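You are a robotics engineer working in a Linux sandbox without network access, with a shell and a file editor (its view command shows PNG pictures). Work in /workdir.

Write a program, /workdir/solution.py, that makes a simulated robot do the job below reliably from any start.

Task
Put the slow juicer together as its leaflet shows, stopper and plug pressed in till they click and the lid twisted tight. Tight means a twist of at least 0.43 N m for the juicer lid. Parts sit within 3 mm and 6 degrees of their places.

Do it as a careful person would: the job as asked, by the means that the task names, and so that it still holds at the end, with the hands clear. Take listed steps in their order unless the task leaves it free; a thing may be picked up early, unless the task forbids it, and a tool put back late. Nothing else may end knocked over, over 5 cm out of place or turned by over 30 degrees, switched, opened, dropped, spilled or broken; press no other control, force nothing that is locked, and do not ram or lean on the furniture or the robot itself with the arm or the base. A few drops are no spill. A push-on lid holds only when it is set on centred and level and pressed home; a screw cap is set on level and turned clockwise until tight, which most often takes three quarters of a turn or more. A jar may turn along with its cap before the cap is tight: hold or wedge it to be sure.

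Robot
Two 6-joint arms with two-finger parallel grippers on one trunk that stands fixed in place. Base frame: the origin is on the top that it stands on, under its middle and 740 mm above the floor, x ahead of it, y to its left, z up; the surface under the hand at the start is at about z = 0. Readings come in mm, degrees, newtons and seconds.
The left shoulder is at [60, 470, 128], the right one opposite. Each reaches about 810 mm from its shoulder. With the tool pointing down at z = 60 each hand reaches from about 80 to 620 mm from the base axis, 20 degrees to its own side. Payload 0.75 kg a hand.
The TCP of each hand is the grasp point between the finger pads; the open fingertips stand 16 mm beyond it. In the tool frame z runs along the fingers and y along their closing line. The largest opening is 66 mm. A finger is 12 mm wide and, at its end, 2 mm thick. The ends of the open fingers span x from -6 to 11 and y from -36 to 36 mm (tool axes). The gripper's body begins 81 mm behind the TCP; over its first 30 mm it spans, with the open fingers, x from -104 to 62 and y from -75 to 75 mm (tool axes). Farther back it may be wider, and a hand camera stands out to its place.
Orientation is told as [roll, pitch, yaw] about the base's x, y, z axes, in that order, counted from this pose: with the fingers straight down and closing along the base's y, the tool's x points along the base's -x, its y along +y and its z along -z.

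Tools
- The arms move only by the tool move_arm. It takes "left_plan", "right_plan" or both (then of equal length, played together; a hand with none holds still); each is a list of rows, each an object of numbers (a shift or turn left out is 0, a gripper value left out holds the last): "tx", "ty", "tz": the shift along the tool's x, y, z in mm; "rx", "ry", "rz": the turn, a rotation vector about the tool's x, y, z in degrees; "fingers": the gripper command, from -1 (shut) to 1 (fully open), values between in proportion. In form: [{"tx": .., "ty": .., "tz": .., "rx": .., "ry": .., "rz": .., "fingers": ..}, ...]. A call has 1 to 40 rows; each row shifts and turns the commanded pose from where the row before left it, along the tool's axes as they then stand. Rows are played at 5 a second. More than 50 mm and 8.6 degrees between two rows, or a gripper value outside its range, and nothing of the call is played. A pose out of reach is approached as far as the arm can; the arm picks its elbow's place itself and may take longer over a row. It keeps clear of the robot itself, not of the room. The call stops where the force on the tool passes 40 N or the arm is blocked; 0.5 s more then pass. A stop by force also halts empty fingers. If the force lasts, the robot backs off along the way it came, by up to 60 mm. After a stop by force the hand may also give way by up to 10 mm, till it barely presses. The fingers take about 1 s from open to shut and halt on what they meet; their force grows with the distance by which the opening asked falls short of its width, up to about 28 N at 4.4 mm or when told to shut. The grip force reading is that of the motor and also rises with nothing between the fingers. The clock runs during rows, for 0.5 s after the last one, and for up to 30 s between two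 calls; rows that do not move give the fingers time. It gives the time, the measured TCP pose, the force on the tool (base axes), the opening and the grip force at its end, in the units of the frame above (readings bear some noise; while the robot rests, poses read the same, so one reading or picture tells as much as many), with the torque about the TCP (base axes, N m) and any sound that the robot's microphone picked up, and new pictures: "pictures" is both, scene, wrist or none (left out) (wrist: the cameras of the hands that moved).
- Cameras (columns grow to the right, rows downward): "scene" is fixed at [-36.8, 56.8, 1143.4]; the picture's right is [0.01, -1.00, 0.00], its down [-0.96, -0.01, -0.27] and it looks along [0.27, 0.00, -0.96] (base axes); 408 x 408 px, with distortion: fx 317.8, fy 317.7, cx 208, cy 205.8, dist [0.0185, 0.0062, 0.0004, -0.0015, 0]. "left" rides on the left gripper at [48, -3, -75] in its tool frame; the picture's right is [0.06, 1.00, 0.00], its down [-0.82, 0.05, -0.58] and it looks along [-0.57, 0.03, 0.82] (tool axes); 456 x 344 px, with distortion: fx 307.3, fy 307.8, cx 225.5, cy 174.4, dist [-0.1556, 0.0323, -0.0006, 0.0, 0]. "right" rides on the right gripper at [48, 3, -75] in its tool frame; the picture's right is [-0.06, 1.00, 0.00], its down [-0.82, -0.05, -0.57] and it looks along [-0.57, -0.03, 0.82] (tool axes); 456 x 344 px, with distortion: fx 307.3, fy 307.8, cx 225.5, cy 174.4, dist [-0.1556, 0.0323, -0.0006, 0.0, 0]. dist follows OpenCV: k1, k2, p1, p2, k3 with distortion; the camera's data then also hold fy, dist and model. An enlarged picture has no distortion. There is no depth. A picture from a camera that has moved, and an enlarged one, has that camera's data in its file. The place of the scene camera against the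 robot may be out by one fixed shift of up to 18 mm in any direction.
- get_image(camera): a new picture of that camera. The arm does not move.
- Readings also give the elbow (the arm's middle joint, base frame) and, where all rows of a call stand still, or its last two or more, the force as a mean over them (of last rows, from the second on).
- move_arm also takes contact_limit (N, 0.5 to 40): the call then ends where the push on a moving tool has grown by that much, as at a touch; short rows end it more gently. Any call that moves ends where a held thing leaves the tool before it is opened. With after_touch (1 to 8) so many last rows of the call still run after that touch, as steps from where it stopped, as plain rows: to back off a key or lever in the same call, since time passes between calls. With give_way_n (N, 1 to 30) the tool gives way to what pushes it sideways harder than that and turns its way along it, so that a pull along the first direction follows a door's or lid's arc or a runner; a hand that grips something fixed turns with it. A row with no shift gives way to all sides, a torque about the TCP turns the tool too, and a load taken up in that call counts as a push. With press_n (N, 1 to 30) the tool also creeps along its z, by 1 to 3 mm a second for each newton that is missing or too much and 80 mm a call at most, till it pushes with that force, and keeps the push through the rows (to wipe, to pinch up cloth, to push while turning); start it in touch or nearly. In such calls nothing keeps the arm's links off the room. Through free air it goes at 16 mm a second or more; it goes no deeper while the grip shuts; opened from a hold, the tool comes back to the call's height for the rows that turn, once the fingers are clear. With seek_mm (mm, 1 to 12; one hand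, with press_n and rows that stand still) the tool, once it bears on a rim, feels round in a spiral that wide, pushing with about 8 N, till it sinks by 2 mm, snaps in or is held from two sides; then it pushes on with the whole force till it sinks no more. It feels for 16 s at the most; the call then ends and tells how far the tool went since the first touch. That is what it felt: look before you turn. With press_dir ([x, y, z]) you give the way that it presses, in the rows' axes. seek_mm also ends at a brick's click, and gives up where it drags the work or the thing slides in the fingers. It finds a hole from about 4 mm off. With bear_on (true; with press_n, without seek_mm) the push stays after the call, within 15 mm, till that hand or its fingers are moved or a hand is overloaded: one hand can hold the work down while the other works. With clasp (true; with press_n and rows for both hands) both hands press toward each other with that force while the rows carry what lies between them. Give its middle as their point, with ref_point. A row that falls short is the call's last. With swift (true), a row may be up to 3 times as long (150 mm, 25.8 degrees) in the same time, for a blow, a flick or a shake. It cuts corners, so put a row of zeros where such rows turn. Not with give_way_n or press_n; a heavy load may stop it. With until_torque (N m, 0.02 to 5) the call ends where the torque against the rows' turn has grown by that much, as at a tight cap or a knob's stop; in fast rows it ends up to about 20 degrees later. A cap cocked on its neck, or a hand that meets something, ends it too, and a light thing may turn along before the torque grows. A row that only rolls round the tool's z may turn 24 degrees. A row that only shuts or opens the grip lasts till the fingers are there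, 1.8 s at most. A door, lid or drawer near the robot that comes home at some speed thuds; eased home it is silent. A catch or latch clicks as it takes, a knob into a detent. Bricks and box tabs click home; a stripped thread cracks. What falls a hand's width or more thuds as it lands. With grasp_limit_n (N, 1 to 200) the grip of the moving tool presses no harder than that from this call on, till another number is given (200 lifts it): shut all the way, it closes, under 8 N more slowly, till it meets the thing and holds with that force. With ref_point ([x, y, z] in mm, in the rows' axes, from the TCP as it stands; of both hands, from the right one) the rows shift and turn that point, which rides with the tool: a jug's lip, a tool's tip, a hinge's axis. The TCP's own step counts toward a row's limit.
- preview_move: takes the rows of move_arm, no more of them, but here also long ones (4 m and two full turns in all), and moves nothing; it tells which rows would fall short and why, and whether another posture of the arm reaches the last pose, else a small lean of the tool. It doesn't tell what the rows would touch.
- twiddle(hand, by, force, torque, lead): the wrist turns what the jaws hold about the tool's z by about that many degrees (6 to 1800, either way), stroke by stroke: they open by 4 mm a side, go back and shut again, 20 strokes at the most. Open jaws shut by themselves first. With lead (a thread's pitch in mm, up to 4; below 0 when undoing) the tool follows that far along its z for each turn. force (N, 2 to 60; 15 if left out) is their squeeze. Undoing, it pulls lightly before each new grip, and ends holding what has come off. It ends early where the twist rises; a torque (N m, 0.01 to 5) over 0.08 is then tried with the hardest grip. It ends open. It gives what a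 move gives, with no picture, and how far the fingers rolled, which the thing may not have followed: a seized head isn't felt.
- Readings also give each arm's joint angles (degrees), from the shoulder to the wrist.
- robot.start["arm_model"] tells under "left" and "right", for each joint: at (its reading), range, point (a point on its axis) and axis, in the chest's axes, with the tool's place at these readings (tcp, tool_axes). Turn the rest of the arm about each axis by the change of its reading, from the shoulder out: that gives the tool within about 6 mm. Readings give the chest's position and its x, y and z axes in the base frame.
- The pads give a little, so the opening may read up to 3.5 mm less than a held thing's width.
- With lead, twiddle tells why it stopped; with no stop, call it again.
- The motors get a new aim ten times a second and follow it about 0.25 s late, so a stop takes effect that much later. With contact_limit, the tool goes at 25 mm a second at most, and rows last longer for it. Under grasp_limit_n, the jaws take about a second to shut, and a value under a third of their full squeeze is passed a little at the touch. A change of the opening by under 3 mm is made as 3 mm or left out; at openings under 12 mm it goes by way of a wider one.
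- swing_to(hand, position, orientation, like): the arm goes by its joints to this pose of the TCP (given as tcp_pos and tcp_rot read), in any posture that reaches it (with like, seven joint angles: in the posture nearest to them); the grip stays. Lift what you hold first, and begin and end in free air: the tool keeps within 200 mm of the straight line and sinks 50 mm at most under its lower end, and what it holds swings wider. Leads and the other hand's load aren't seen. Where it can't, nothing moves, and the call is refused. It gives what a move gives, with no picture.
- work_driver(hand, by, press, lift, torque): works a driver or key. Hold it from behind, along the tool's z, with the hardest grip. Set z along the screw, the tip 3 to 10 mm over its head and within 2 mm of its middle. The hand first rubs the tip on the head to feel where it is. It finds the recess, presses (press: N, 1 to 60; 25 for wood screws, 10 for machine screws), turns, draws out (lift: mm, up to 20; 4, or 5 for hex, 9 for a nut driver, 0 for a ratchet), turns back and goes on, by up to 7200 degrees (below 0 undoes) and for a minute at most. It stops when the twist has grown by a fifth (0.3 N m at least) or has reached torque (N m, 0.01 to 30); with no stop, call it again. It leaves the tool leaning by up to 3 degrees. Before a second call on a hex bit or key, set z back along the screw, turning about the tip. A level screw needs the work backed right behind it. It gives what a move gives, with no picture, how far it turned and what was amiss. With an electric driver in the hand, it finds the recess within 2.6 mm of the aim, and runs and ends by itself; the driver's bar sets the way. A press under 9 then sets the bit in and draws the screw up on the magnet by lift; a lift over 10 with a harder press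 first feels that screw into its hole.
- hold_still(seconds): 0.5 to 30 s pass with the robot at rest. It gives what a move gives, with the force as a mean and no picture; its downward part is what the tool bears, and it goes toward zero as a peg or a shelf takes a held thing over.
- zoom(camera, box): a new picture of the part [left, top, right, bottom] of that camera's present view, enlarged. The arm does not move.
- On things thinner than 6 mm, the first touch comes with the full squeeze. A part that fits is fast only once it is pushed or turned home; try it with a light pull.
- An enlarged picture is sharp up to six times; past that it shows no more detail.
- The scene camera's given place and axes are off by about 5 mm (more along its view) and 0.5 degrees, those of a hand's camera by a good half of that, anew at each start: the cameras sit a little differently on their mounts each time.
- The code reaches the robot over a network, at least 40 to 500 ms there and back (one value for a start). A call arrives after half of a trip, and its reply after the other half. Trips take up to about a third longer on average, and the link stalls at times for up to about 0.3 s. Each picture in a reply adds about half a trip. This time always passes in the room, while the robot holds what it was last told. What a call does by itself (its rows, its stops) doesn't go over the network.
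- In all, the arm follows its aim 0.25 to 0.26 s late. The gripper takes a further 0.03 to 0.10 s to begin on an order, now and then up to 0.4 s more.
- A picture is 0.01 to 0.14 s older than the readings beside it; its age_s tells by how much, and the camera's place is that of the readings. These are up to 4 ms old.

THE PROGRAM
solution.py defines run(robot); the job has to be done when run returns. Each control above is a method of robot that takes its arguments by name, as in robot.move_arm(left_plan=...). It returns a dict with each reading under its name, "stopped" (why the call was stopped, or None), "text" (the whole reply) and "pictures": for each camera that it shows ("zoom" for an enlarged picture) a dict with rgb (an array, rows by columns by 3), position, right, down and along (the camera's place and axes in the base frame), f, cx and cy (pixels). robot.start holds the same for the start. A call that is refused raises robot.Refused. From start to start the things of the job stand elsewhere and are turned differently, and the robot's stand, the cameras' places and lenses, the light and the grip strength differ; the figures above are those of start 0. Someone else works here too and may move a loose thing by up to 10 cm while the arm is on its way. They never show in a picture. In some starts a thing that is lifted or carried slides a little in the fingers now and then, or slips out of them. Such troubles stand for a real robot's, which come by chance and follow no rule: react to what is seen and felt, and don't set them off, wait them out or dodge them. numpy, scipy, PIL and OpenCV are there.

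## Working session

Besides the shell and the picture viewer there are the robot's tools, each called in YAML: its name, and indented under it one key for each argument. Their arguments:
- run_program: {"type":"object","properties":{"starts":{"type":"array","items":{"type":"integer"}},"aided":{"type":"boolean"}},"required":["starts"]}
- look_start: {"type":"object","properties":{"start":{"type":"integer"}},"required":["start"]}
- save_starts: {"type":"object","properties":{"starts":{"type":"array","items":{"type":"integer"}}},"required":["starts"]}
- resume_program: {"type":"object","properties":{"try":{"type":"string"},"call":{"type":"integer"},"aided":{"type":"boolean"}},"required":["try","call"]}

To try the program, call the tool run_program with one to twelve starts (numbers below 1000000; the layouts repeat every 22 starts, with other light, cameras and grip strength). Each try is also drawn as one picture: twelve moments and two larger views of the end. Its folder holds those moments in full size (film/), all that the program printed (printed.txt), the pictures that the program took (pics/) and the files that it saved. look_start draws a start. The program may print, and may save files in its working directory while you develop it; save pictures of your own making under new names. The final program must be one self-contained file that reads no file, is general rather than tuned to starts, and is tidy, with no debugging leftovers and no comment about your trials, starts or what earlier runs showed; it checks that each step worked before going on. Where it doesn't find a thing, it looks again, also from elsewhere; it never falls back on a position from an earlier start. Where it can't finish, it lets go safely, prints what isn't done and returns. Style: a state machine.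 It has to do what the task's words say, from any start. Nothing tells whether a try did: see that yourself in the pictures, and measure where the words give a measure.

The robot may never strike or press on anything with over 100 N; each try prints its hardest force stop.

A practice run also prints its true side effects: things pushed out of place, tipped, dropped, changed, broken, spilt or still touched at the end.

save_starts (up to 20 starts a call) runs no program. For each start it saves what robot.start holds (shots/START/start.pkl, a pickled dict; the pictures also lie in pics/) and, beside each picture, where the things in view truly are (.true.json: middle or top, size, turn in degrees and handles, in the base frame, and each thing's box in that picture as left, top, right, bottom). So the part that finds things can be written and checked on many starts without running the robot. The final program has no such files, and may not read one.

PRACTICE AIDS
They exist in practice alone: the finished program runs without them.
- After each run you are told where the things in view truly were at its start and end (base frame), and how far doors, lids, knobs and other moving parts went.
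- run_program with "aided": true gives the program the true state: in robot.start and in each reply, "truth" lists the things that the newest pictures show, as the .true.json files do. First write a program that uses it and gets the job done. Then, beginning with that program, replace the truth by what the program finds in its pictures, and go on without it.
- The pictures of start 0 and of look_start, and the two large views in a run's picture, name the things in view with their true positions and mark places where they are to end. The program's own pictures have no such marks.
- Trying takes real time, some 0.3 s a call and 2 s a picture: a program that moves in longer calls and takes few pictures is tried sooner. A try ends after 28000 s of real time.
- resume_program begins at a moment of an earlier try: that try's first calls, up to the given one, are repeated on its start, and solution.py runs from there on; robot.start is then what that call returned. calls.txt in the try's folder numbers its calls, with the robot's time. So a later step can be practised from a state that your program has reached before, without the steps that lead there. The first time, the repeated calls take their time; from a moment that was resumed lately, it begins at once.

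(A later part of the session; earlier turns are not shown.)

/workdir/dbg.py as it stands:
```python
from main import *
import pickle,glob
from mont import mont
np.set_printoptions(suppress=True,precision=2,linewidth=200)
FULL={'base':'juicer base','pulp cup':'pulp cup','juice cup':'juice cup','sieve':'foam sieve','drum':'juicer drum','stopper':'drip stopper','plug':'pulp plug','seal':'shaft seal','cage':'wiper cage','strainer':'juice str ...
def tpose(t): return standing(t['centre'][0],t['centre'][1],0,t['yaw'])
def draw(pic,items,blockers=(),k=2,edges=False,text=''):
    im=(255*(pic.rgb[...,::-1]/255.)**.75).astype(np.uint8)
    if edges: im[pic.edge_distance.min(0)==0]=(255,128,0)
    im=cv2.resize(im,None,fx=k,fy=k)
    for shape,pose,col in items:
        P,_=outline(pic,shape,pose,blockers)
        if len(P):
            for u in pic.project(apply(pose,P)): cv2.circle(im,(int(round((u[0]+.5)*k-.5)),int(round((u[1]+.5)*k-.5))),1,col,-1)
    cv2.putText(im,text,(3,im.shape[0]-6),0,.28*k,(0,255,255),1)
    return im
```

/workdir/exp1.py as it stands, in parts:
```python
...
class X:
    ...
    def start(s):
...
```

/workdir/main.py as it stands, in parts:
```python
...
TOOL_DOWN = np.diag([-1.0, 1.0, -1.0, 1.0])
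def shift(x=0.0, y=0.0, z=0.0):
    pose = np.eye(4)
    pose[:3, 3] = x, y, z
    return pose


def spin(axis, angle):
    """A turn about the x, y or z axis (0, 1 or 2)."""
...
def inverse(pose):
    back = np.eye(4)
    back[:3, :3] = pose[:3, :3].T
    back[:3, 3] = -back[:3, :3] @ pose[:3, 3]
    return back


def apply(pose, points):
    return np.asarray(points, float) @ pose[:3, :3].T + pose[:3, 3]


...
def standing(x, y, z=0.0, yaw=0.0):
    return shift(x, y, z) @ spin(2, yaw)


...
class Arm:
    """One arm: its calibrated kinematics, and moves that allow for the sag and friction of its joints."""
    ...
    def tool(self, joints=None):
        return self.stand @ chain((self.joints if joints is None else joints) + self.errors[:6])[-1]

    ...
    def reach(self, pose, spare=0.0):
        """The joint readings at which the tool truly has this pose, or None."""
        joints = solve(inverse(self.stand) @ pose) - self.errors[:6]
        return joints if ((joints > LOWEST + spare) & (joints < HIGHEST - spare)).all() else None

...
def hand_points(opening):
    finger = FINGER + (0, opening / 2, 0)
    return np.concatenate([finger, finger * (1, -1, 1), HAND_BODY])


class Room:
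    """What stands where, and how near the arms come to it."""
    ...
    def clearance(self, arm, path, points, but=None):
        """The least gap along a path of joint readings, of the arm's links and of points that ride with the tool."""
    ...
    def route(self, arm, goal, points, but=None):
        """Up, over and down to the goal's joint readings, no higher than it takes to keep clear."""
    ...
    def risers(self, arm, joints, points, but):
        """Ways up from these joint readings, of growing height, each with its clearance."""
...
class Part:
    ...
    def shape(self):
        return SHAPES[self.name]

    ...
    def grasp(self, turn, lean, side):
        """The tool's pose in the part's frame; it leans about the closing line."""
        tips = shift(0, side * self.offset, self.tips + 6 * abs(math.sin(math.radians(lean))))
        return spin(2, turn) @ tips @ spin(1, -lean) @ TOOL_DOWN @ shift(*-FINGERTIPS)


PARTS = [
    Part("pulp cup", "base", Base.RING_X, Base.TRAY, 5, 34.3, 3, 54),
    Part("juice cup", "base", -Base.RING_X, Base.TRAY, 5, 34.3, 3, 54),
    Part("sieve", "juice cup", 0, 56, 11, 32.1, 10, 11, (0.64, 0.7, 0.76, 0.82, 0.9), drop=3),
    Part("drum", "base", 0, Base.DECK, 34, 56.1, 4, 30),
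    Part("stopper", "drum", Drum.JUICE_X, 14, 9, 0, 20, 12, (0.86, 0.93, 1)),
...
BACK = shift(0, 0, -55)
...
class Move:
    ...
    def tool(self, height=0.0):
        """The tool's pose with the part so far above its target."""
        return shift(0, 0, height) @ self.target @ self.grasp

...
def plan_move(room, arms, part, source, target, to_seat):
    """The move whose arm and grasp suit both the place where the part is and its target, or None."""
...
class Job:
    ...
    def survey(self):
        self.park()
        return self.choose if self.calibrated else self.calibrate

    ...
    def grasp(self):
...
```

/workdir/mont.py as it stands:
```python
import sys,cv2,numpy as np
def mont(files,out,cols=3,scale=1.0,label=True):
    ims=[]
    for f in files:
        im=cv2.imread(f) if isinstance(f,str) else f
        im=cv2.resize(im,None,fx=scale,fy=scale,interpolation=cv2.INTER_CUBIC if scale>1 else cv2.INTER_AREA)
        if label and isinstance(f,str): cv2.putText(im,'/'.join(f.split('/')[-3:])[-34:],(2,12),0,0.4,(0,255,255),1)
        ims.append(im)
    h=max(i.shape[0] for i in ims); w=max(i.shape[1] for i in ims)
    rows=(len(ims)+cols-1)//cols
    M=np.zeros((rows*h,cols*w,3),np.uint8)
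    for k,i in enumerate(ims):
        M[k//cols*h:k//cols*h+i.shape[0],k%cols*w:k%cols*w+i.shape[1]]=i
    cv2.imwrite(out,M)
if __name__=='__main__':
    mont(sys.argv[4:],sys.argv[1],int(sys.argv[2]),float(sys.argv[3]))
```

```bash
cd /workdir; for k in 1 3 5; do echo "#### $k"; grep -v -E "mate|settle| > (survey|click)|^   [a-z ]+ T\[" runs/016_start$k/log.txt | awk '/^== cage/{exit} {print}' | awk 'BEGIN{p=1} {print}' | cut -c1-170 | grep -v -E "^   \[[0-9]+\] sink \[" ; done | head -190
```

```text
#### 1
 > calibrate call 5
 off [0.8 -2.0 0.0] [0.1 0.1 -0.1 -1.3 0.4 -0.8 -0.2 0.6 -1.3 0.0 0.1 0.0 1.5 1.4 -1.7 -0.0 0.0 -0.0] [0.5 0.2 0.2 -3.6 3.8 -3.7 15.2 2.9 1.2 -0.3 -0.1 0.4 1.3 1.6 -5.7 -
== pulp cup right lean 0 cost 0.0  call 52 t 188 real 152
  look pulp cup sup 0.91 seen 0.50 [-1.6 -1.5 -0.6] tilt 0.2 T[257.0 -463.0] z0 tilt 0 yaw 127
    [62] MOVED pulp cup [257.0 -463.0 35.0] [256.0 -465.0 35.0] 0
  hold sup 0.92 seen 0.31 k 1.00 n 1 [-0.0 -1.9 0.4 1.9 0.1 -0.3] open 2.2 tilt 2.0 at [253.8 -466.0 26.6] T[255.0 -465.0] z25 tilt 2 yaw 128
  hold sup 0.94 seen 0.30 k 1.00 n 1 [0.0 -0.0 0.0 0.1 0.0 -0.0] open 2.2 tilt 0.9 at [317.2 -203.6 33.0] T[318.0 -204.0] z33 tilt 1 yaw -180
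   [70] sink  -0.9 foot [0.3 -0.5 7.1] tilt 0.2 [2.3 1.9 6.4] 2.2
   [74] sink  -0.6 foot [0.6 0.9 -0.6] tilt 0.1 [2.9 1.5 6.5] 2.2
  look pulp cup sup 0.95 seen 0.49 [0.6 0.8 -0.6] tilt 0.1 T[321.0 -202.0] z12 tilt 0 yaw 180
== juice cup right lean 10 cost 0.4  call 79 t 227 real 191
  look juice cup sup 0.93 seen 0.48 [-0.2 -1.5 -0.6] tilt 0.1 T[257.0 -351.0] z0 tilt 0 yaw -74
    [89] MOVED juice cup [257.0 -351.0 35.0] [255.0 -352.0 35.0] 0
  hold sup 0.98 seen 0.29 k 1.00 n 1 [1.4 1.3 -0.3 -1.4 -0.4 1.2] open 3.7 tilt 1.9 at [251.0 -349.5 28.1] T[253.0 -351.0] z27 tilt 2 yaw -77
  hold sup 0.88 seen 0.29 k 1.00 n 1 [0.1 -0.0 0.1 -0.4 0.1 0.1] open 3.7 tilt 1.3 at [318.9 59.8 29.0] T[319.0 60.0] z28 tilt 1 yaw -18
   [97] sink  0.2 foot [0.3 0.2 8.2] tilt 0.4 [3.5 7.4 -2.3] 3.7
   [100] sink  -0.1 foot [-0.1 -0.4 -0.1] tilt 0.4 [-3.6 -9.1 -1.5] 3.7
  look juice cup sup 0.87 seen 0.47 [-0.6 -0.0 -0.6] tilt 0.5 T[319.0 61.0] z12 tilt 0 yaw -18
== sieve right lean 10 cost 0.7  call 105 t 265 real 228
  look sieve sup 0.94 seen 0.45 [0.0 -0.9 -0.4] tilt 0.1 T[186.0 -211.0] z0 tilt 0 yaw -83
    [115] MOVED sieve [186.0 -211.0 12.0] [183.0 -214.0 14.0] 4
  hold sup 0.91 seen 0.27 k 0.70 n 5 [1.1 1.1 4.6 -3.3 -0.5 3.7] open 5.9 tilt 3.7 at [183.5 -211.3 22.8] T[184.0 -214.0] z23 tilt 4 yaw -91
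  hold sup 0.93 seen 0.28 k 0.70 n 5 [-2.0 -0.0 0.4 0.3 0.3 3.3] open 5.9 tilt 0.9 at [319.6 61.6 95.3] T[319.0 60.0] z97 tilt 2 yaw -50
   [123] sink  -0.1 foot [0.5 0.1 13.9] tilt 0.6 [11.7 22.5 3.7] 5.9
   [130] sink  13.4 foot [0.3 2.7 13.4] tilt 1.4 [5.8 13.5 4.1] 5.9
    [131] MOVED juice cup [319.0 61.0 47.0] [318.0 59.0 48.0] 2
   [131] bear_down (8,) 17.4 foot [-2.9 -2.1 -4.0] tilt 0.9 [4.4 9.4 9.1] 6.5
   [132] sink  -3.6 foot [-2.3 -2.1 -3.6] tilt 0.7 [-6.6 -13.4 -2.5] 5.9
    [134] MOVED juice cup [318.0 59.0 48.0] [319.0 61.0 47.0] 0
  look sieve sup 0.95 seen 0.46 [2.1 -0.6 -0.7] tilt 0.2 T[321.0 61.0] z68 tilt 0 yaw -48
== drum left lean 20 cost 1.1  call 137 t 312 real 283
  look drum sup 0.79 seen 0.27 [1.5 -2.8 -1.5] tilt 0.1 T[475.0 190.0] z0 tilt 0 yaw -90
  hold sup 0.79 seen 0.13 k 1.00 n 1 [1.6 -0.1 -0.6 -0.4 0.1 1.8] open 3.7 tilt 1.3 at [475.1 192.6 24.8] T[474.0 193.0] z23 tilt 1 yaw -93
  hold sup 0.75 seen 0.13 k 1.00 n 1 [1.1 0.1 0.4 -1.4 -0.7 1.3] open 3.7 tilt 2.4 at [320.2 -65.6 145.6] T[320.0 -66.0] z141 tilt 2 yaw -94
   [157] sink  0.6 foot [0.4 -0.6 37.6] tilt 0.4 [10.6 -21.7 3.9] 3.7
   [168] sink  8.7 foot [0.4 -0.7 8.7] tilt 1.0 [9.1 -19.4 5.6] 3.7
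   [169] bear_down (8,) 11.5 foot [-1.3 4.2 -2.8] tilt 1.2 [0.9 -10.5 12.5] 4.0
    [170] MOVED sieve [321.0 61.0 80.0] [317.0 56.0 83.0] 6
   [170] sink  -2.4 foot [-1.1 3.8 -2.4] tilt 1.1 [-3.8 4.9 -4.0] 3.7
  look drum sup 0.67 seen 0.20 [-1.2 2.1 3.8] tilt 0.8 T[320.0 -69.0] z105 tilt 0 yaw -90
== stopper right lean 10 cost 1.5  call 175 t 374 real 347
  look stopper sup 0.87 seen 0.59 [-0.1 -0.6 -2.3] tilt 0.2 T[192.0 -138.0] z0 tilt 0 yaw -83
  hold sup 0.83 seen 0.40 k 1.00 n 3 [0.1 0.2 -0.0 -1.1 0.1 -0.0] open 17.7 tilt 1.1 at [190.3 -137.4 27.0] T[191.0 -139.0] z29 tilt 0 yaw -84
  hold sup 0.72 seen 0.46 k 0.93 n 3 [0.9 0.1 -2.0 0.5 0.0 0.1] open 18.0 tilt 1.0 at [321.0 6.4 144.6] T[321.0 7.0] z144 tilt 1 yaw 30
   [195] sink  -1.5 foot [-0.8 -0.0 10.5] tilt 0.1 [11.9 20.7 5.2] 18.3
   [208] sink  1.4 foot [0.3 -0.4 1.4] tilt 0.8 [5.4 8.3 3.4] 18.3
    [209] MOVED drum [320.0 -69.0 130.0] [320.0 -71.0 130.0] 0
    [209] snap None
   [209] bear_down (8,) 1.4 foot [0.1 -0.9 -0.0] tilt 0.8 [11.0 20.4 24.6] 18.3
  look stopper sup 0.82 seen 0.58 [-0.3 -1.5 -2.1] tilt 0.7 T[320.0 7.0] z119 tilt 0 yaw 30
== plug right lean 0 cost 0.0  call 214 t 445 real 422
  look plug sup 0.85 seen 0.62 [-0.2 0.5 -1.0] tilt 0.1 T[80.0 -243.0] z0 tilt 0 yaw 125
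  hold sup 0.76 seen 0.46 k 1.00 n 3 [-0.4 -0.2 0.6 -0.8 1.2 -0.0] open 25.4 tilt 1.4 at [79.0 -240.9 29.0] T[80.0 -243.0] z30 tilt 0 yaw 125
  hold sup 0.78 seen 0.51 k 0.93 n 3 [0.9 0.2 -2.1 0.6 -0.6 -0.0] open 25.4 tilt 0.5 at [320.8 -153.7 146.3] T[321.0 -154.0] z145 tilt 1 yaw 135
   [231] sink  -0.4 foot [-0.4 0.5 11.6] tilt 0.2 [1.2 1.8 6.7] 26.4
    [238] snap None
   [238] sink  0.8 foot [0.5 -0.1 0.8] tilt 0.3 [6.1 2.6 17.9] 26.4
  look plug sup 0.67 seen 0.62 [0.8 0.6 -1.3] tilt 0.3 T[321.0 -150.0] z119 tilt 0 yaw 134
== seal left lean 20 cost 3.4  call 243 t 490 real 473
  look seal sup 0.81 seen 0.72 [1.4 -1.7 0.1] tilt 0.2 T[49.0 126.0] z0 tilt 0 yaw -8
    [257] MOVED seal [49.0 126.0 5.0] [48.0 128.0 5.0] 0
  hold sup 0.74 seen 0.54 k 0.78 n 4 [-0.7 -2.1 -0.0 0.8 -0.3 -0.3] open 18.9 tilt 0.5 at [47.0 126.8 31.3] T[46.0 126.0] z30 tilt 0 yaw -14
  hold sup 0.78 seen 0.56 k 0.78 n 4 [-0.2 -0.6 0.3 -0.3 -1.2 -0.2] open 18.9 tilt 0.5 at [322.9 -66.8 153.5] T[323.0 -67.0] z153 tilt 2 yaw 84
   [267] sink  -1.2 foot [0.4 -0.8 10.8] tilt 0.5 [4.7 -12.0 4.9] 18.9
   [275] sink  0.7 foot [0.2 -0.3 0.7] tilt 1.0 [6.8 -16.3 7.0] 22.6
  look seal sup 0.84 seen 0.49 [1.1 -1.8 16.4] tilt 1.3 T[320.0 -70.0] z128 tilt 4 yaw 83
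#### 3
 > calibrate call 5
 off [4.6 -2.9 0.0] [0.1 0.0 0.1 -1.7 -1.3 -1.3 -1.3 0.8 -1.6 0.1 -0.1 0.1 -1.7 2.2 5.5 0.1 0.1 0.1] [-0.2 0.2 0.1 0.8 0.3 3.7 7.5 -2.6 0.4 -0.1 -0.1 -0.2 2.3 -3.0 0.2 -0
== pulp cup right lean 0 cost 0.0  call 52 t 199 real 159
  look pulp cup sup 0.84 seen 0.41 [2.4 -0.8 -1.1] tilt 0.3 T[206.0 -481.0] z0 tilt 0 yaw 88
    [62] MOVED pulp cup [206.0 -481.0 35.0] [206.0 -483.0 35.0] 0
  hold sup 0.68 seen 0.21 k 1.00 n 1 [-0.2 -2.0 0.5 1.5 -0.6 -0.3] open 2.2 tilt 1.9 at [205.9 -482.1 27.3] T[207.0 -484.0] z26 tilt 3 yaw 88
  hold sup 0.97 seen 0.22 k 1.00 n 1 [0.1 -0.3 -0.4 0.7 0.7 -0.1] open 2.2 tilt 1.3 at [316.1 -205.4 35.3] T[317.0 -205.0] z34 tilt 1 yaw 120
   [70] sink  -0.8 foot [-1.0 0.3 7.2] tilt 0.4 [1.1 2.4 5.5] 2.2
   [78] sink  0.6 foot [-0.0 0.1 0.6] tilt 0.4 [2.6 0.9 5.1] 2.2
  look pulp cup sup 0.93 seen 0.40 [-0.9 0.5 -0.6] tilt 0.3 T[320.0 -202.0] z12 tilt 0 yaw 119
== juice cup right lean 10 cost 0.4  call 83 t 249 real 205
  look juice cup sup 0.95 seen 0.46 [3.0 -2.1 -1.1] tilt 0.2 T[240.0 -371.0] z0 tilt 0 yaw -180
    [93] MOVED juice cup [240.0 -371.0 35.0] [238.0 -371.0 35.0] 0
  hold sup 0.89 seen 0.25 k 1.00 n 1 [1.5 1.2 -0.5 -1.8 -0.5 1.3] open 3.8 tilt 2.3 at [235.1 -367.8 29.3] T[237.0 -370.0] z29 tilt 2 yaw 176
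  hold sup 0.87 seen 0.25 k 1.00 n 1 [0.1 0.1 0.6 -0.5 -0.1 0.1] open 3.8 tilt 1.3 at [318.0 58.7 29.8] T[318.0 59.0] z28 tilt 2 yaw -108
   [102] sink  2.8 foot [1.3 2.1 10.8] tilt 0.7 [7.0 14.4 4.6] 3.8
   [109] sink  1.1 foot [0.7 1.1 1.1] tilt 0.9 [8.4 15.2 12.5] 3.8
  look juice cup sup 0.88 seen 0.46 [0.8 0.9 -0.4] tilt 0.4 T[320.0 62.0] z12 tilt 0 yaw -108
== sieve right lean 10 cost 0.8  call 114 t 300 real 258
  look sieve sup 0.93 seen 0.41 [4.6 -2.0 -0.7] tilt 0.1 T[105.0 -225.0] z0 tilt 0 yaw -63
    [124] MOVED sieve [105.0 -225.0 12.0] [104.0 -229.0 14.0] 4
  hold sup 0.93 seen 0.22 k 0.70 n 5 [-0.8 0.8 4.0 -1.8 -2.8 3.9] open 5.9 tilt 3.5 at [101.5 -224.3 24.9] T[101.0 -227.0] z24 tilt 5 yaw -73
  hold sup 0.89 seen 0.22 k 0.70 n 5 [-1.4 0.0 0.1 0.6 -3.6 1.6] open 5.0 tilt 3.3 at [319.1 62.6 95.9] T[319.0 60.0] z96 tilt 3 yaw -37
   [132] sink  -4.5 foot [0.1 -0.9 9.5] tilt 0.4 [8.6 16.8 5.2] 5.0
   [141] sink  7.4 foot [0.5 0.0 7.4] tilt 0.2 [-0.8 -1.6 -0.5] 5.0
    [142] MOVED juice cup [320.0 62.0 47.0] [318.0 59.0 48.0] 2
   [142] bear_down (8,) 11.7 foot [-3.2 -3.9 -4.3] tilt 1.7 [0.4 0.9 9.3] 5.0
   [143] sink  -4.7 foot [-2.5 -4.1 -4.7] tilt 1.5 [10.1 20.9 7.0] 4.9
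  look sieve sup 0.92 seen 0.42 [-0.8 -2.2 0.1] tilt 0.4 T[319.0 60.0] z68 tilt 0 yaw -35
== drum left lean 20 cost 1.1  call 148 t 357 real 329
  look drum sup 0.76 seen 0.38 [5.6 -3.8 -1.2] tilt 0.1 T[475.0 190.0] z0 tilt 0 yaw -90
  hold sup 0.92 seen 0.14 k 1.00 n 1 [1.3 -0.6 -0.6 -0.2 -0.1 1.5] open 3.8 tilt 1.1 at [475.3 191.7 23.6] T[475.0 192.0] z22 tilt 1 yaw -93
  hold sup 0.81 seen 0.14 k 1.00 n 1 [0.1 0.0 -0.1 -0.3 0.1 0.2] open 3.8 tilt 2.2 at [318.2 -67.6 149.9] T[318.0 -68.0] z146 tilt 2 yaw -89
   [169] sink  -0.9 foot [-0.3 0.4 36.1] tilt 0.4 [13.2 -24.1 4.2] 3.8
   [184] sink  1.3 foot [0.5 -0.5 1.3] tilt 1.4 [8.3 -16.3 2.2] 3.8
  look drum sup 0.57 seen 0.28 [-2.0 1.2 1.9] tilt 0.9 T[320.0 -69.0] z105 tilt 0 yaw -89
== stopper left lean 10 cost 0.3  call 189 t 431 real 400
  look stopper sup 0.87 seen 0.71 [5.7 -4.1 -1.1] tilt 0.3 T[360.0 177.0] z0 tilt 0 yaw 73
  hold sup 0.81 seen 0.54 k 0.93 n 3 [0.2 -0.6 -0.2 -0.1 -0.3 -0.0] open 17.6 tilt 0.4 at [360.4 174.6 30.1] T[360.0 175.0] z31 tilt 0 yaw 73
  hold sup 0.68 seen 0.55 k 0.93 n 3 [0.0 -0.0 -0.1 0.0 -0.1 0.1] open 17.6 tilt 0.8 at [318.4 11.4 145.1] T[318.0 12.0] z145 tilt 1 yaw 45
   [208] sink  0.1 foot [-0.1 -0.0 12.1] tilt 0.5 [5.3 -8.2 3.6] 18.4
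   [212] sink  6.4 foot [-0.6 -0.7 6.4] tilt 1.2 [2.5 -6.7 11.5] 18.4
   [213] bear_down (8,) 5.7 foot [-1.5 0.6 0.7] tilt 0.8 [3.6 -8.8 6.5] 18.4
   [214] sink  0.6 foot [-1.5 0.6 0.6] tilt 0.8 [10.0 -15.7 7.2] 18.4
    [215] snap None
   [215] bear_down (8,) 1.2 foot [-1.4 0.3 -0.6] tilt 1.1 [13.2 -23.5 20.7] 18.4
  look stopper sup 0.86 seen 0.71 [-1.8 -0.2 -1.5] tilt 0.2 T[318.0 9.0] z119 tilt 0 yaw 45
== plug right lean 10 cost 0.3  call 220 t 481 real 453
  look plug sup 0.77 seen 0.56 [3.8 -1.7 -1.7] tilt 0.0 T[107.0 -341.0] z0 tilt 0 yaw -76
  hold sup 0.65 seen 0.42 k 1.00 n 3 [-0.2 0.3 -0.1 2.0 -0.4 0.2] open 25.2 tilt 2.4 at [106.4 -337.7 30.6] T[107.0 -339.0] z32 tilt 1 yaw -76
  hold sup 0.77 seen 0.49 k 0.93 n 3 [0.6 -0.1 -1.3 -1.8 1.0 0.0] open 25.2 tilt 2.2 at [319.1 -152.3 146.5] T[319.0 -152.0] z145 tilt 2 yaw -60
   [239] sink  -0.0 foot [0.4 0.1 12.0] tilt 0.4 [7.3 7.8 3.8] 26.3
   [242] sink  9.0 foot [0.0 0.1 9.0] tilt 1.3 [6.6 6.8 20.7] 26.3
   [243] bear_down (8,) 0.0 foot [-0.1 0.2 9.0] tilt 2.1 [9.0 9.6 25.0] 26.1
    [244] MOVED stopper [318.0 9.0 130.0] [321.0 8.0 130.0] 0
    [244] None stopped in row 5 (right hand): it sank and bears again, or is held from two sides; the commanded pose is now the measured one
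    [244] move_arm ["right joints allow a turn about the tool's z of: [210.0, -140.0]", 'the right tool went since the first touch: [0.8, 2.5, -7.8]', 'stopped in row 5 (
 TROUBLE lower the right arm stopped in row 5 (right hand): it sank and bears again, or is held from two sides; the commanded pose is now the measured one
 > recover call 244
    [246] MOVED drum [320.0 -69.0 130.0] [320.0 -71.0 130.0] 0
  hold sup 0.78 seen 0.46 k 1.00 n 3 [-0.1 -0.0 0.8 -1.1 5.9 -0.1] open 26.3 tilt 5.4 at [319.0 -149.9 146.6] T[319.0 -149.0] z146 tilt 5 yaw -59
  hold sup 0.74 seen 0.45 k 1.00 n 3 [0.0 0.0 0.0 -0.1 0.2 -0.0] open 26.1 tilt 0.5 at [318.4 -151.1 148.5] T[319.0 -151.0] z149 tilt 0 yaw -59
   [253] sink  -0.7 foot [0.0 0.1 11.3] tilt 0.5 [2.0 1.4 4.7] 26.1
   [255] sink  0.7 foot [-0.0 0.8 0.7] tilt 0.3 [1.9 1.4 5.7] 26.1
   [256] bear_down (8,) 0.4 foot [-0.4 0.8 0.3] tilt 0.4 [4.2 3.5 20.3] 26.1
    [257] snap None
   [257] bear_down (12,) 1.1 foot [-0.6 0.5 -0.9] tilt 0.7 [6.2 7.2 25.5] 26.1
  look plug sup 0.68 seen 0.60 [-0.1 -0.3 3.9] tilt 0.9 T[319.0 -150.0] z119 tilt 0 yaw -59
== seal right lean 0 cost 1.3  call 262 t 561 real 548
  look seal sup 0.79 seen 0.74 [5.1 -1.3 -0.5] tilt 0.3 T[118.0 -92.0] z0 tilt 0 yaw 66
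  hold sup 0.71 seen 0.49 k 0.78 n 8 [9.3 0.1 6.8 -1.1 5.8 1.8] open 8.5 tilt 5.9 at [116.7 -98.5 23.2] T[118.0 -92.0] z0 tilt 0 yaw 65
 TROUBLE carry the fingers don't hold the seal
 > recover call 274
== seal right lean 0 cost 1.3  call 276 t 598 real 574
  look seal sup 0.81 seen 0.74 [5.4 -1.2 -0.3] tilt 0.3 T[118.0 -92.0] z0 tilt 0 yaw 65
  hold sup 0.81 seen 0.59 k 0.86 n 4 [0.3 0.0 -0.7 0.2 -1.6 0.1] open 20.3 tilt 1.8 at [119.1 -89.6 32.0] T[119.0 -91.0] z32 tilt 0 yaw 66
  hold sup 0.75 seen 0.60 k 0.86 n 4 [0.1 -0.0 -0.3 -0.1 -0.3 0.2] open 20.3 tilt 0.7 at [320.5 -70.4 157.0] T[320.0 -71.0] z156 tilt 2 yaw 46
   [293] sink  0.3 foot [0.1 0.2 12.3] tilt 0.7 [10.2 15.6 4.0] 20.3
   [298] sink  0.4 foot [0.4 0.6 0.4] tilt 1.5 [5.7 8.4 8.7] 23.6
  look seal sup 0.86 seen 0.63 [0.2 0.7 20.7] tilt 0.9 T[320.0 -70.0] z132 tilt 0 yaw 46
#### 5
 > calibrate call 5
 off [-4.2 0.3 0.0] [-0.2 0.5 0.0 1.0 1.3 -4.8 1.2 -0.1 -0.6 0.0 -0.4 -0.1 -2.0 -0.8 3.4 0.3 0.0 -0.0] [-0.2 0.3 -0.1 1.4 -0.5 -0.5 -8.3 -1.9 -0.3 0.1 -0.2 -0.1 1.2 1.9 -
== pulp cup right lean 0 cost 0.0  call 52 t 188 real 153
    [53] MOVED pulp cup [242.0 -459.0 35.0] [261.0 -436.0 35.0] 0
  look pulp cup sup 0.35 seen 0.38 [15.4 18.1 0.9] tilt 0.4 T[261.0 -436.0] z0 tilt 0 yaw 1
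 TROUBLE approach the pulp cup is not where it was
 > recover call 54
== pulp cup right lean 0 cost 0.0  call 56 t 199 real 162
  look pulp cup sup 0.92 seen 0.48 [-3.9 1.0 -0.6] tilt 0.1 T[261.0 -436.0] z0 tilt 0 yaw 1
  hold sup 0.92 seen 0.31 k 1.00 n 1 [-0.0 -1.6 0.1 1.4 0.1 -0.3] open 4.0 tilt 1.5 at [260.9 -438.5 28.2] T[260.0 -438.0] z28 tilt 2 yaw 1
  hold sup 0.92 seen 0.30 k 1.00 n 1 [-0.0 -0.0 0.1 0.3 0.1 0.0] open 4.0 tilt 0.6 at [277.5 -185.7 35.2] T[277.0 -186.0] z35 tilt 1 yaw 57
   [73] sink  -0.4 foot [0.2 0.5 7.6] tilt 0.3 [1.0 1.0 6.1] 4.0
   [77] sink  0.1 foot [0.3 0.2 0.1] tilt 0.2 [0.5 1.2 6.6] 4.0
  look pulp cup sup 0.94 seen 0.52 [0.6 -0.2 -0.2] tilt 0.3 T[279.0 -184.0] z12 tilt 0 yaw 57
== juice cup right lean 10 cost 0.5  call 82 t 237 real 198
  look juice cup sup 0.93 seen 0.50 [-2.7 0.3 -0.6] tilt 0.2 T[261.0 -330.0] z0 tilt 0 yaw -107
    [92] MOVED juice cup [261.0 -330.0 35.0] [259.0 -331.0 35.0] 0
  hold sup 0.94 seen 0.30 k 1.00 n 1 [2.0 1.3 -0.2 -1.7 -0.6 1.5] open 3.8 tilt 2.0 at [258.3 -328.3 28.9] T[258.0 -330.0] z28 tilt 2 yaw -112
  hold sup 0.92 seen 0.31 k 1.00 n 1 [-0.0 0.1 -0.2 -0.4 -0.1 0.1] open 3.8 tilt 1.3 at [287.1 77.0 31.1] T[287.0 77.0] z30 tilt 2 yaw -51
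   [102] sink  -1.4 foot [0.5 0.3 6.6] tilt 0.5 [7.3 21.1 2.9] 3.8
   [111] sink  0.5 foot [-0.3 0.1 0.5] tilt 0.6 [-3.8 -9.7 -2.4] 3.8
  look juice cup sup 0.92 seen 0.48 [-0.5 -0.2 -0.3] tilt 0.4 T[290.0 79.0] z12 tilt 0 yaw -51
== sieve right lean 10 cost 0.9  call 116 t 283 real 246
  look sieve sup 0.97 seen 0.47 [-3.0 0.1 -0.3] tilt 0.1 T[75.0 -294.0] z0 tilt 0 yaw 123
    [126] MOVED sieve [75.0 -294.0 12.0] [73.0 -297.0 14.0] 5
  hold sup 0.89 seen 0.29 k 0.70 n 5 [1.2 0.9 4.8 -3.0 -0.4 3.2] open 6.5 tilt 3.7 at [74.3 -297.7 23.8] T[73.0 -299.0] z21 tilt 6 yaw 116
  hold sup 0.94 seen 0.29 k 0.70 n 5 [-1.8 -0.3 0.4 -0.3 0.4 3.3] open 6.1 tilt 1.8 at [289.5 76.7 97.3] T[289.0 76.0] z98 tilt 3 yaw 146
   [135] sink  -1.4 foot [-1.2 -0.5 12.6] tilt 0.1 [9.6 24.7 3.2] 6.1
   [142] sink  -1.0 foot [1.1 -0.4 -1.0] tilt 0.6 [5.4 10.6 3.6] 6.1
  look sieve sup 0.97 seen 0.48 [1.0 -0.6 -0.4] tilt 0.1 T[291.0 79.0] z68 tilt 0 yaw 149
== drum left lean 0 cost 0.3  call 147 t 336 real 305
  look drum sup 0.84 seen 0.31 [-4.2 0.4 -1.0] tilt 0.1 T[460.0 116.0] z0 tilt 0 yaw -84
    [160] MOVED drum [460.0 116.0 25.0] [463.0 117.0 25.0] 0
  hold sup 0.89 seen 0.10 k 1.00 n 1 [-1.6 0.2 -0.1 -0.6 -0.1 -1.5] open 2.3 tilt 1.1 at [462.2 119.1 24.0] T[463.0 119.0] z22 tilt 1 yaw -80
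  hold sup 0.72 seen 0.10 k 1.00 n 1 [0.0 0.0 0.1 -0.1 0.2 0.0] open 2.3 tilt 1.3 at [284.3 -52.8 150.8] T[284.0 -53.0] z148 tilt 1 yaw -91
   [168] sink  -1.4 foot [-0.5 0.7 35.6] tilt 0.2 [10.8 -22.5 5.0] 2.3
   [185] sink  9.3 foot [-0.1 -0.5 9.3] tilt 0.9 [8.0 -16.7 2.5] 2.3
   [186] bear_down (8,) 0.2 foot [-0.3 0.4 9.1] tilt 1.0 [8.9 -19.9 23.7] 2.3
    [187] None stopped in row 5 (left hand): the force on the tool passed its limit at 40 N (the readings are from after the stop); the commanded pose is now the measured
    [187] move_arm ["left joints allow a turn about the tool's z of: [250.0, -100.0]", 'the left tool went since the first touch: [-0.4, 0.2, -0.2]', 'stops so far: 1, th
 TROUBLE lower the left arm stopped in row 5 (left hand): the force on the tool passed its limit at 40 N (the readings are from after the stop); the commanded pose is now
```

```bash
cd /workdir; python mont.py tmp/m.png 4 0.42 runs/016_start0/d00[67]* runs/016_start0/d01[01]* runs/016_start0/*seal* runs/016_start1/*seal* runs/016_start3/*seal*
```

```text
(no output)
```

View /workdir/tmp/m.png

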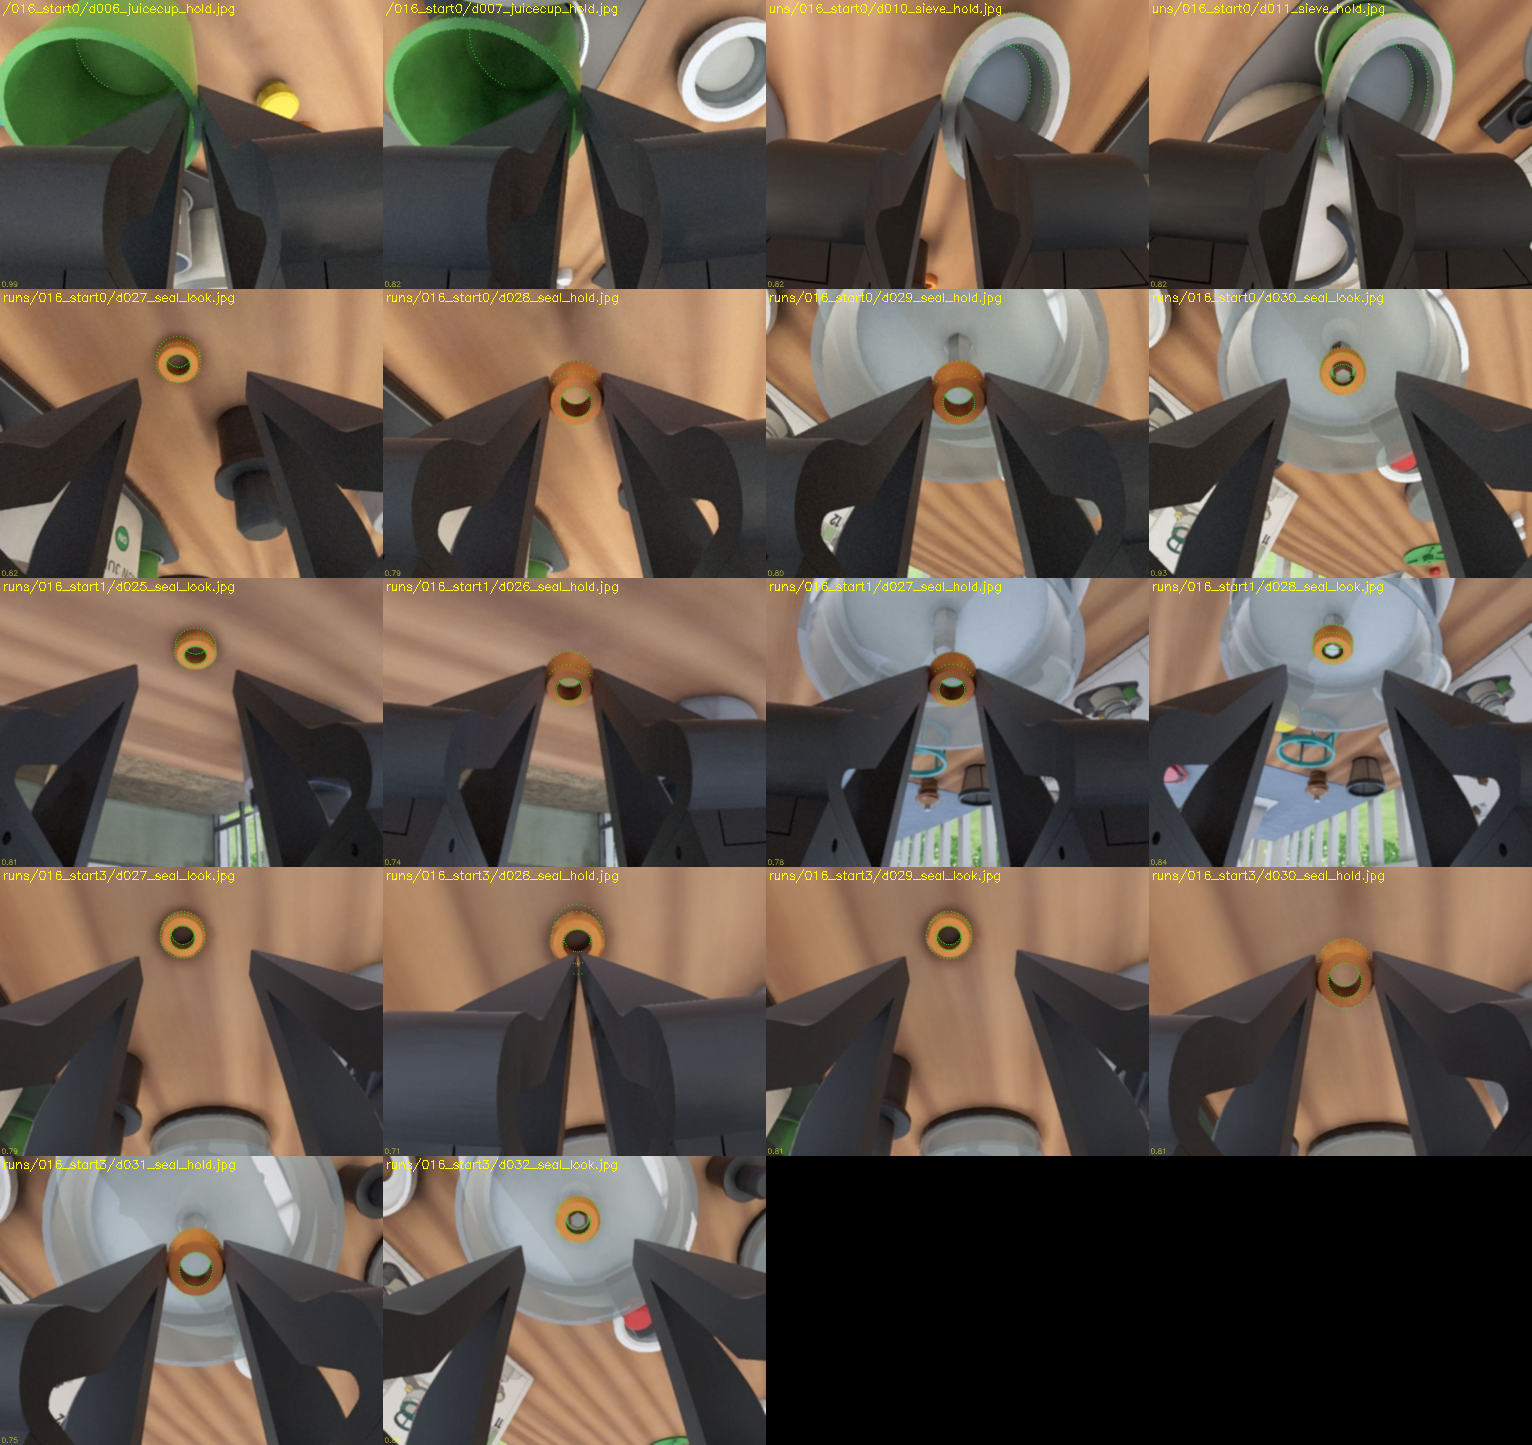

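```bash
cd /workdir
python mont.py tmp/m.png 4 0.42 runs/016_start{0,1,3,5}/d015* runs/016_start0/d01[69]* runs/016_start0/d025* runs/016_start1/d019* runs/016_start1/d023* runs/016_start3/d019* runs/016_start3/d023* runs/016_start1/d016*
```

```text
(no output)
```

View /workdir/tmp/m.png

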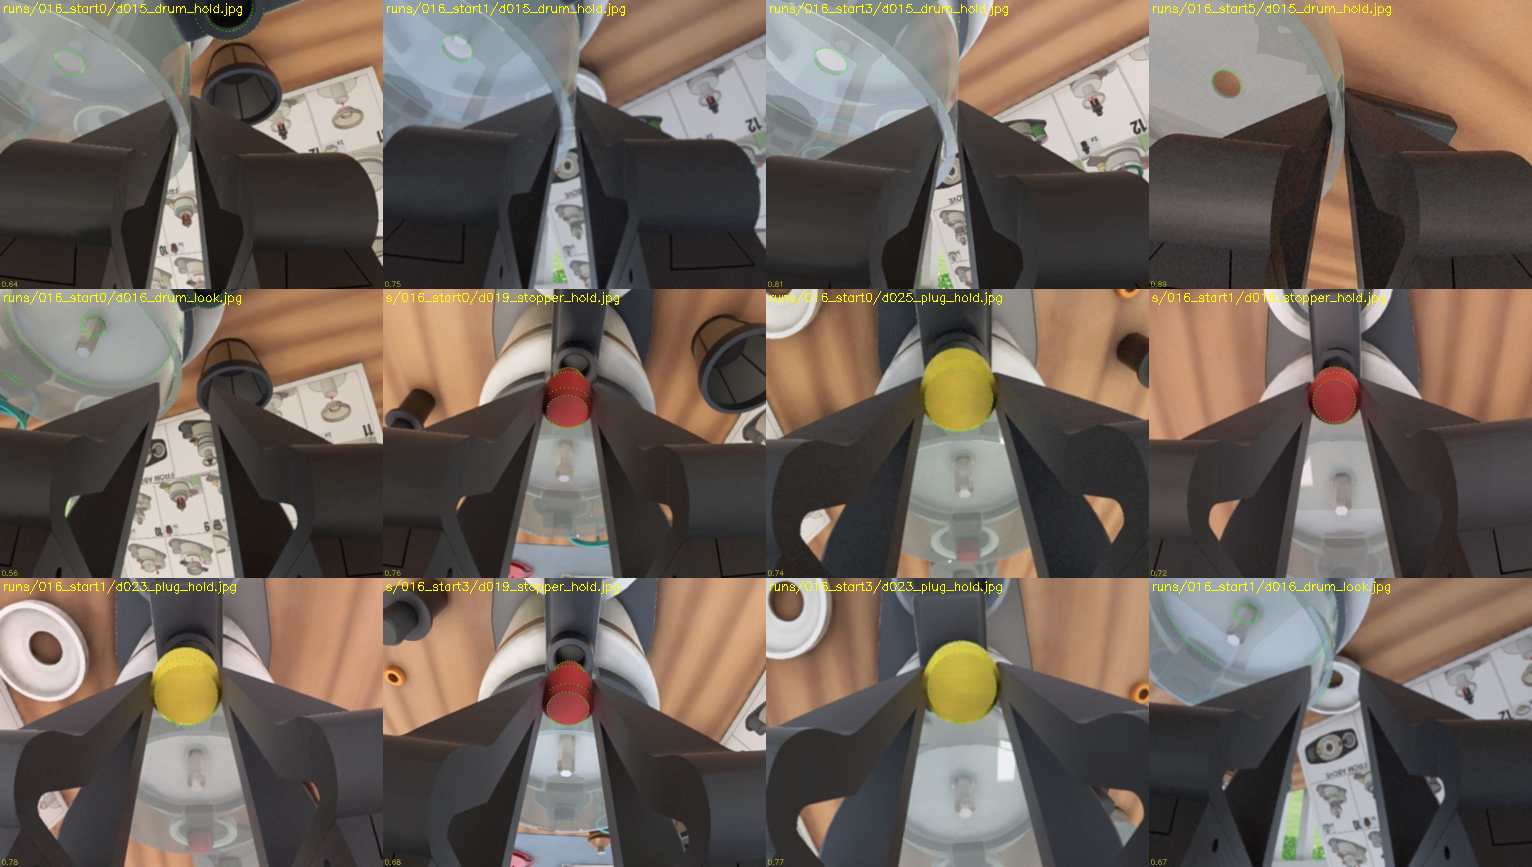

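```bash
cd /workdir; sed -n '/\[186\] bear/,$p' runs/016_start5/log.txt | grep -v -E "mate|settle|^   [a-z ]+ T\[" | cut -c1-150 | tail -32
```

```text
  hold sup 0.71 seen 0.10 k 1.00 n 1 [-0.0 0.0 0.1 -0.1 0.0 -0.0] open 2.3 tilt 1.0 at [284.3 -50.7 153.4] T[284.0 -51.0] z152 tilt 1 yaw -90
   [196] sink  -1.6 foot [0.7 0.1 35.4] tilt 0.4 [13.4 -25.8 6.1] 2.3
   [212] sink  8.9 foot [0.0 -0.7 8.9] tilt 0.5 [11.6 -22.3 7.0] 2.3
   [213] bear_down (8,) 0.5 foot [-0.6 1.3 8.5] tilt 0.1 [-4.3 4.5 6.7] 2.3
    [214] None stopped in row 5 (left hand): the force on the tool passed its limit at 40 N (the readings are from after the stop); the commanded pose
    [214] move_arm ["left joints allow a turn about the tool's z of: [250.0, -100.0]", 'the left tool went since the first touch: [-0.3, -0.2, -0.1]',
 TROUBLE lower the left arm stopped in row 5 (left hand): the force on the tool passed its limit at 40 N (the readings are from after the stop); the c
 > recover call 214
  hold sup 0.72 seen 0.10 k 1.00 n 1 [0.0 -0.0 -0.3 0.0 -0.3 0.0] open 2.3 tilt 1.5 at [284.2 -48.9 154.8] T[284.0 -49.0] z152 tilt 1 yaw -90
  hold sup 0.66 seen 0.10 k 1.00 n 1 [-0.0 -0.0 0.2 -0.0 0.0 -0.0] open 2.3 tilt 1.0 at [285.2 -50.8 152.3] T[285.0 -51.0] z151 tilt 1 yaw -91
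   [222] sink  -1.1 foot [0.0 0.1 35.9] tilt 0.5 [12.7 -25.8 5.9] 2.3
   [232] sink  8.6 foot [-0.2 -0.6 8.6] tilt 0.4 [10.0 -22.6 6.4] 2.3
   [233] bear_down (8,) 0.1 foot [-0.7 0.8 8.6] tilt 0.6 [2.1 -8.6 17.2] 2.3
    [234] None stopped in row 5 (left hand): the force on the tool passed its limit at 40 N (the readings are from after the stop); the commanded pose
    [234] move_arm ["left joints allow a turn about the tool's z of: [250.0, -100.0]", 'the left tool went since the first touch: [-0.4, 0.1, -0.1]', 
 TROUBLE lower the left arm stopped in row 5 (left hand): the force on the tool passed its limit at 40 N (the readings are from after the stop); the c
 > recover call 234
  hold sup 0.71 seen 0.10 k 1.00 n 1 [-0.0 0.0 -0.3 -0.0 -0.2 -0.0] open 2.3 tilt 1.9 at [284.7 -49.5 152.5] T[284.0 -50.0] z149 tilt 2 yaw -91
  hold sup 0.68 seen 0.10 k 1.00 n 1 [0.0 -0.0 0.2 0.0 0.1 0.0] open 2.3 tilt 1.2 at [284.2 -51.9 149.4] T[284.0 -52.0] z147 tilt 1 yaw -91
   [244] sink  -2.3 foot [0.2 0.5 34.7] tilt 0.2 [12.7 -25.9 5.9] 2.3
   [259] sink  0.2 foot [0.2 0.4 0.2] tilt 0.4 [12.5 -22.7 3.0] 2.3
  look drum sup 0.70 seen 0.29 [-0.2 0.2 0.0] tilt 0.2 T[284.0 -51.0] z105 tilt 0 yaw -91
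== stopper left lean 0 cost 0.7  call 264 t 508 real 513
 TROUBLE approach the left arm has no free way
 > recover call 264
 > survey call 264
== stopper left lean 0 cost 0.7  call 266 t 518 real 520
  look stopper sup 0.86 seen 0.62 [-4.2 -0.0 -1.5] tilt 0.0 T[120.0 -31.0] z0 tilt 0 yaw 37
   [275] sink [0.4 -0.0 0.2]
  hold sup 0.82 seen 0.48 k 0.93 n 3 [0.3 -0.1 -1.4 0.0 0.1 -0.0] open 17.6 tilt 0.3 at [120.7 -31.8 29.2] T[120.0 -31.0] z29 tilt 0 yaw 37
 TROUBLE carry the left arm has no free way
END t 544 real 542 calls 279
```

```bash
cd /workdir; cat > t_route.py <<'E'
from dbg import *
import time,sys
def setup(k):
    S=pickle.load(open(f'/workdir/runs/004_start{k}/survey.pkl','rb')); st=pickle.load(open(f'/workdir/shots/{k}/start.pkl','rb'))
    class R: start=st
    arms=[Arm(R,'right'),Arm(R,'left')]; room=Room(); T=S['truth']
    for n,f in FULL.items():
        if f in T: room.poses[n]=tpose(T[f])
    room.leaflet=standing(*T['juicer leaflet']['centre'][:2]) if 'juicer leaflet' in T else room.leaflet
    return arms,room
if __name__=='__main__':
  for k in range(12):
    arms,room=setup(k); out=[]; t0=time.time()
    park=lambda a:a.shoulder@spin(2,60*a.outward)@shift(420,0,172)@TOOL_DOWN
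    for a in arms: a.aim=a.reach(park(a))
    def go(a,pose,pts,tag):
        q=a.reach(pose,-2)
        try:
            path=room.route(a,q,pts); g=room.clearance(a,path[3:-3] or path,pts)
            if g<10: out.append('%s gap %.0f'%(tag,g))
        except Trouble: out.append('FAIL '+tag)
        a.aim=q
    for p in PARTS:
        if p.name in room.poses:
            seat=shift(0,0,p.drop)@room.seat(p); m=plan_move(room,arms,p,room.poses[p.name],seat,True)
            if m:
                a=m.arm; H=hand_points(p.opening)
                for b in arms:
                    if b is not a: go(b,park(b),H,'park')
                go(a,m.source@m.grasp@BACK,H,p.name+' approach'); room.poses.pop(p.name); a.aim=a.reach(shift(0,0,30)@m.source@m.grasp)
                go(a,m.tool(m.entry+22),np.r_[hand_points(p.width),apply(inverse(m.grasp),p.shape.points[::5])],p.name+' carry'); a.aim=a.reach(m.tool()@BACK)
        room.poses[p.name]=room.seat(p); room.seated.add(p.name)
    print(k,out,'%.1fs'%(time.time()-t0))
E
python t_route.py; python - <<'E'
import sys; sys.path.insert(0,'/workdir')
from t_route import *
arms,room=setup(5)
for p in PARTS[:4]: room.poses[p.name]=room.seat(p); room.seated.add(p.name)
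p=PARTS[4]; m=plan_move(room,arms,p,room.poses[p.name],room.seat(p),True); a=m.arm
q=a.reach(shift(0,0,30)@m.source@m.grasp); print(a.side,q,a.reach(m.tool(31)))
H=hand_points(20)
for path,g in room.risers(a,q,H,None): print(len(path),g,room.clearance(a,path[-1:],H))
E
```

```text
0 [] 3.1s
1 ['FAIL seal carry'] 3.9s
2 [] 4.5s
3 [] 4.3s
4 ['seal approach gap 7'] 5.0s
5 [] 4.0s
6 [] 4.5s
7 [] 4.2s
8 [] 4.2s
9 [] 3.9s
10 [] 3.6s
11 [] 4.1s
left [-83.03  34.34  71.95   0.    73.71 -30.03] [-62.86  30.15  55.95   0.    93.9   30.14]
1 inf 20.09975124224177
3 32.922985735639166 25.022736977880935
5 32.922985735639166 25.02273697788106
8 32.922985735639166 25.022736977881042
11 32.922985735639166 25.022736977881117
14 15.176979086684081 7.276730328925851
```

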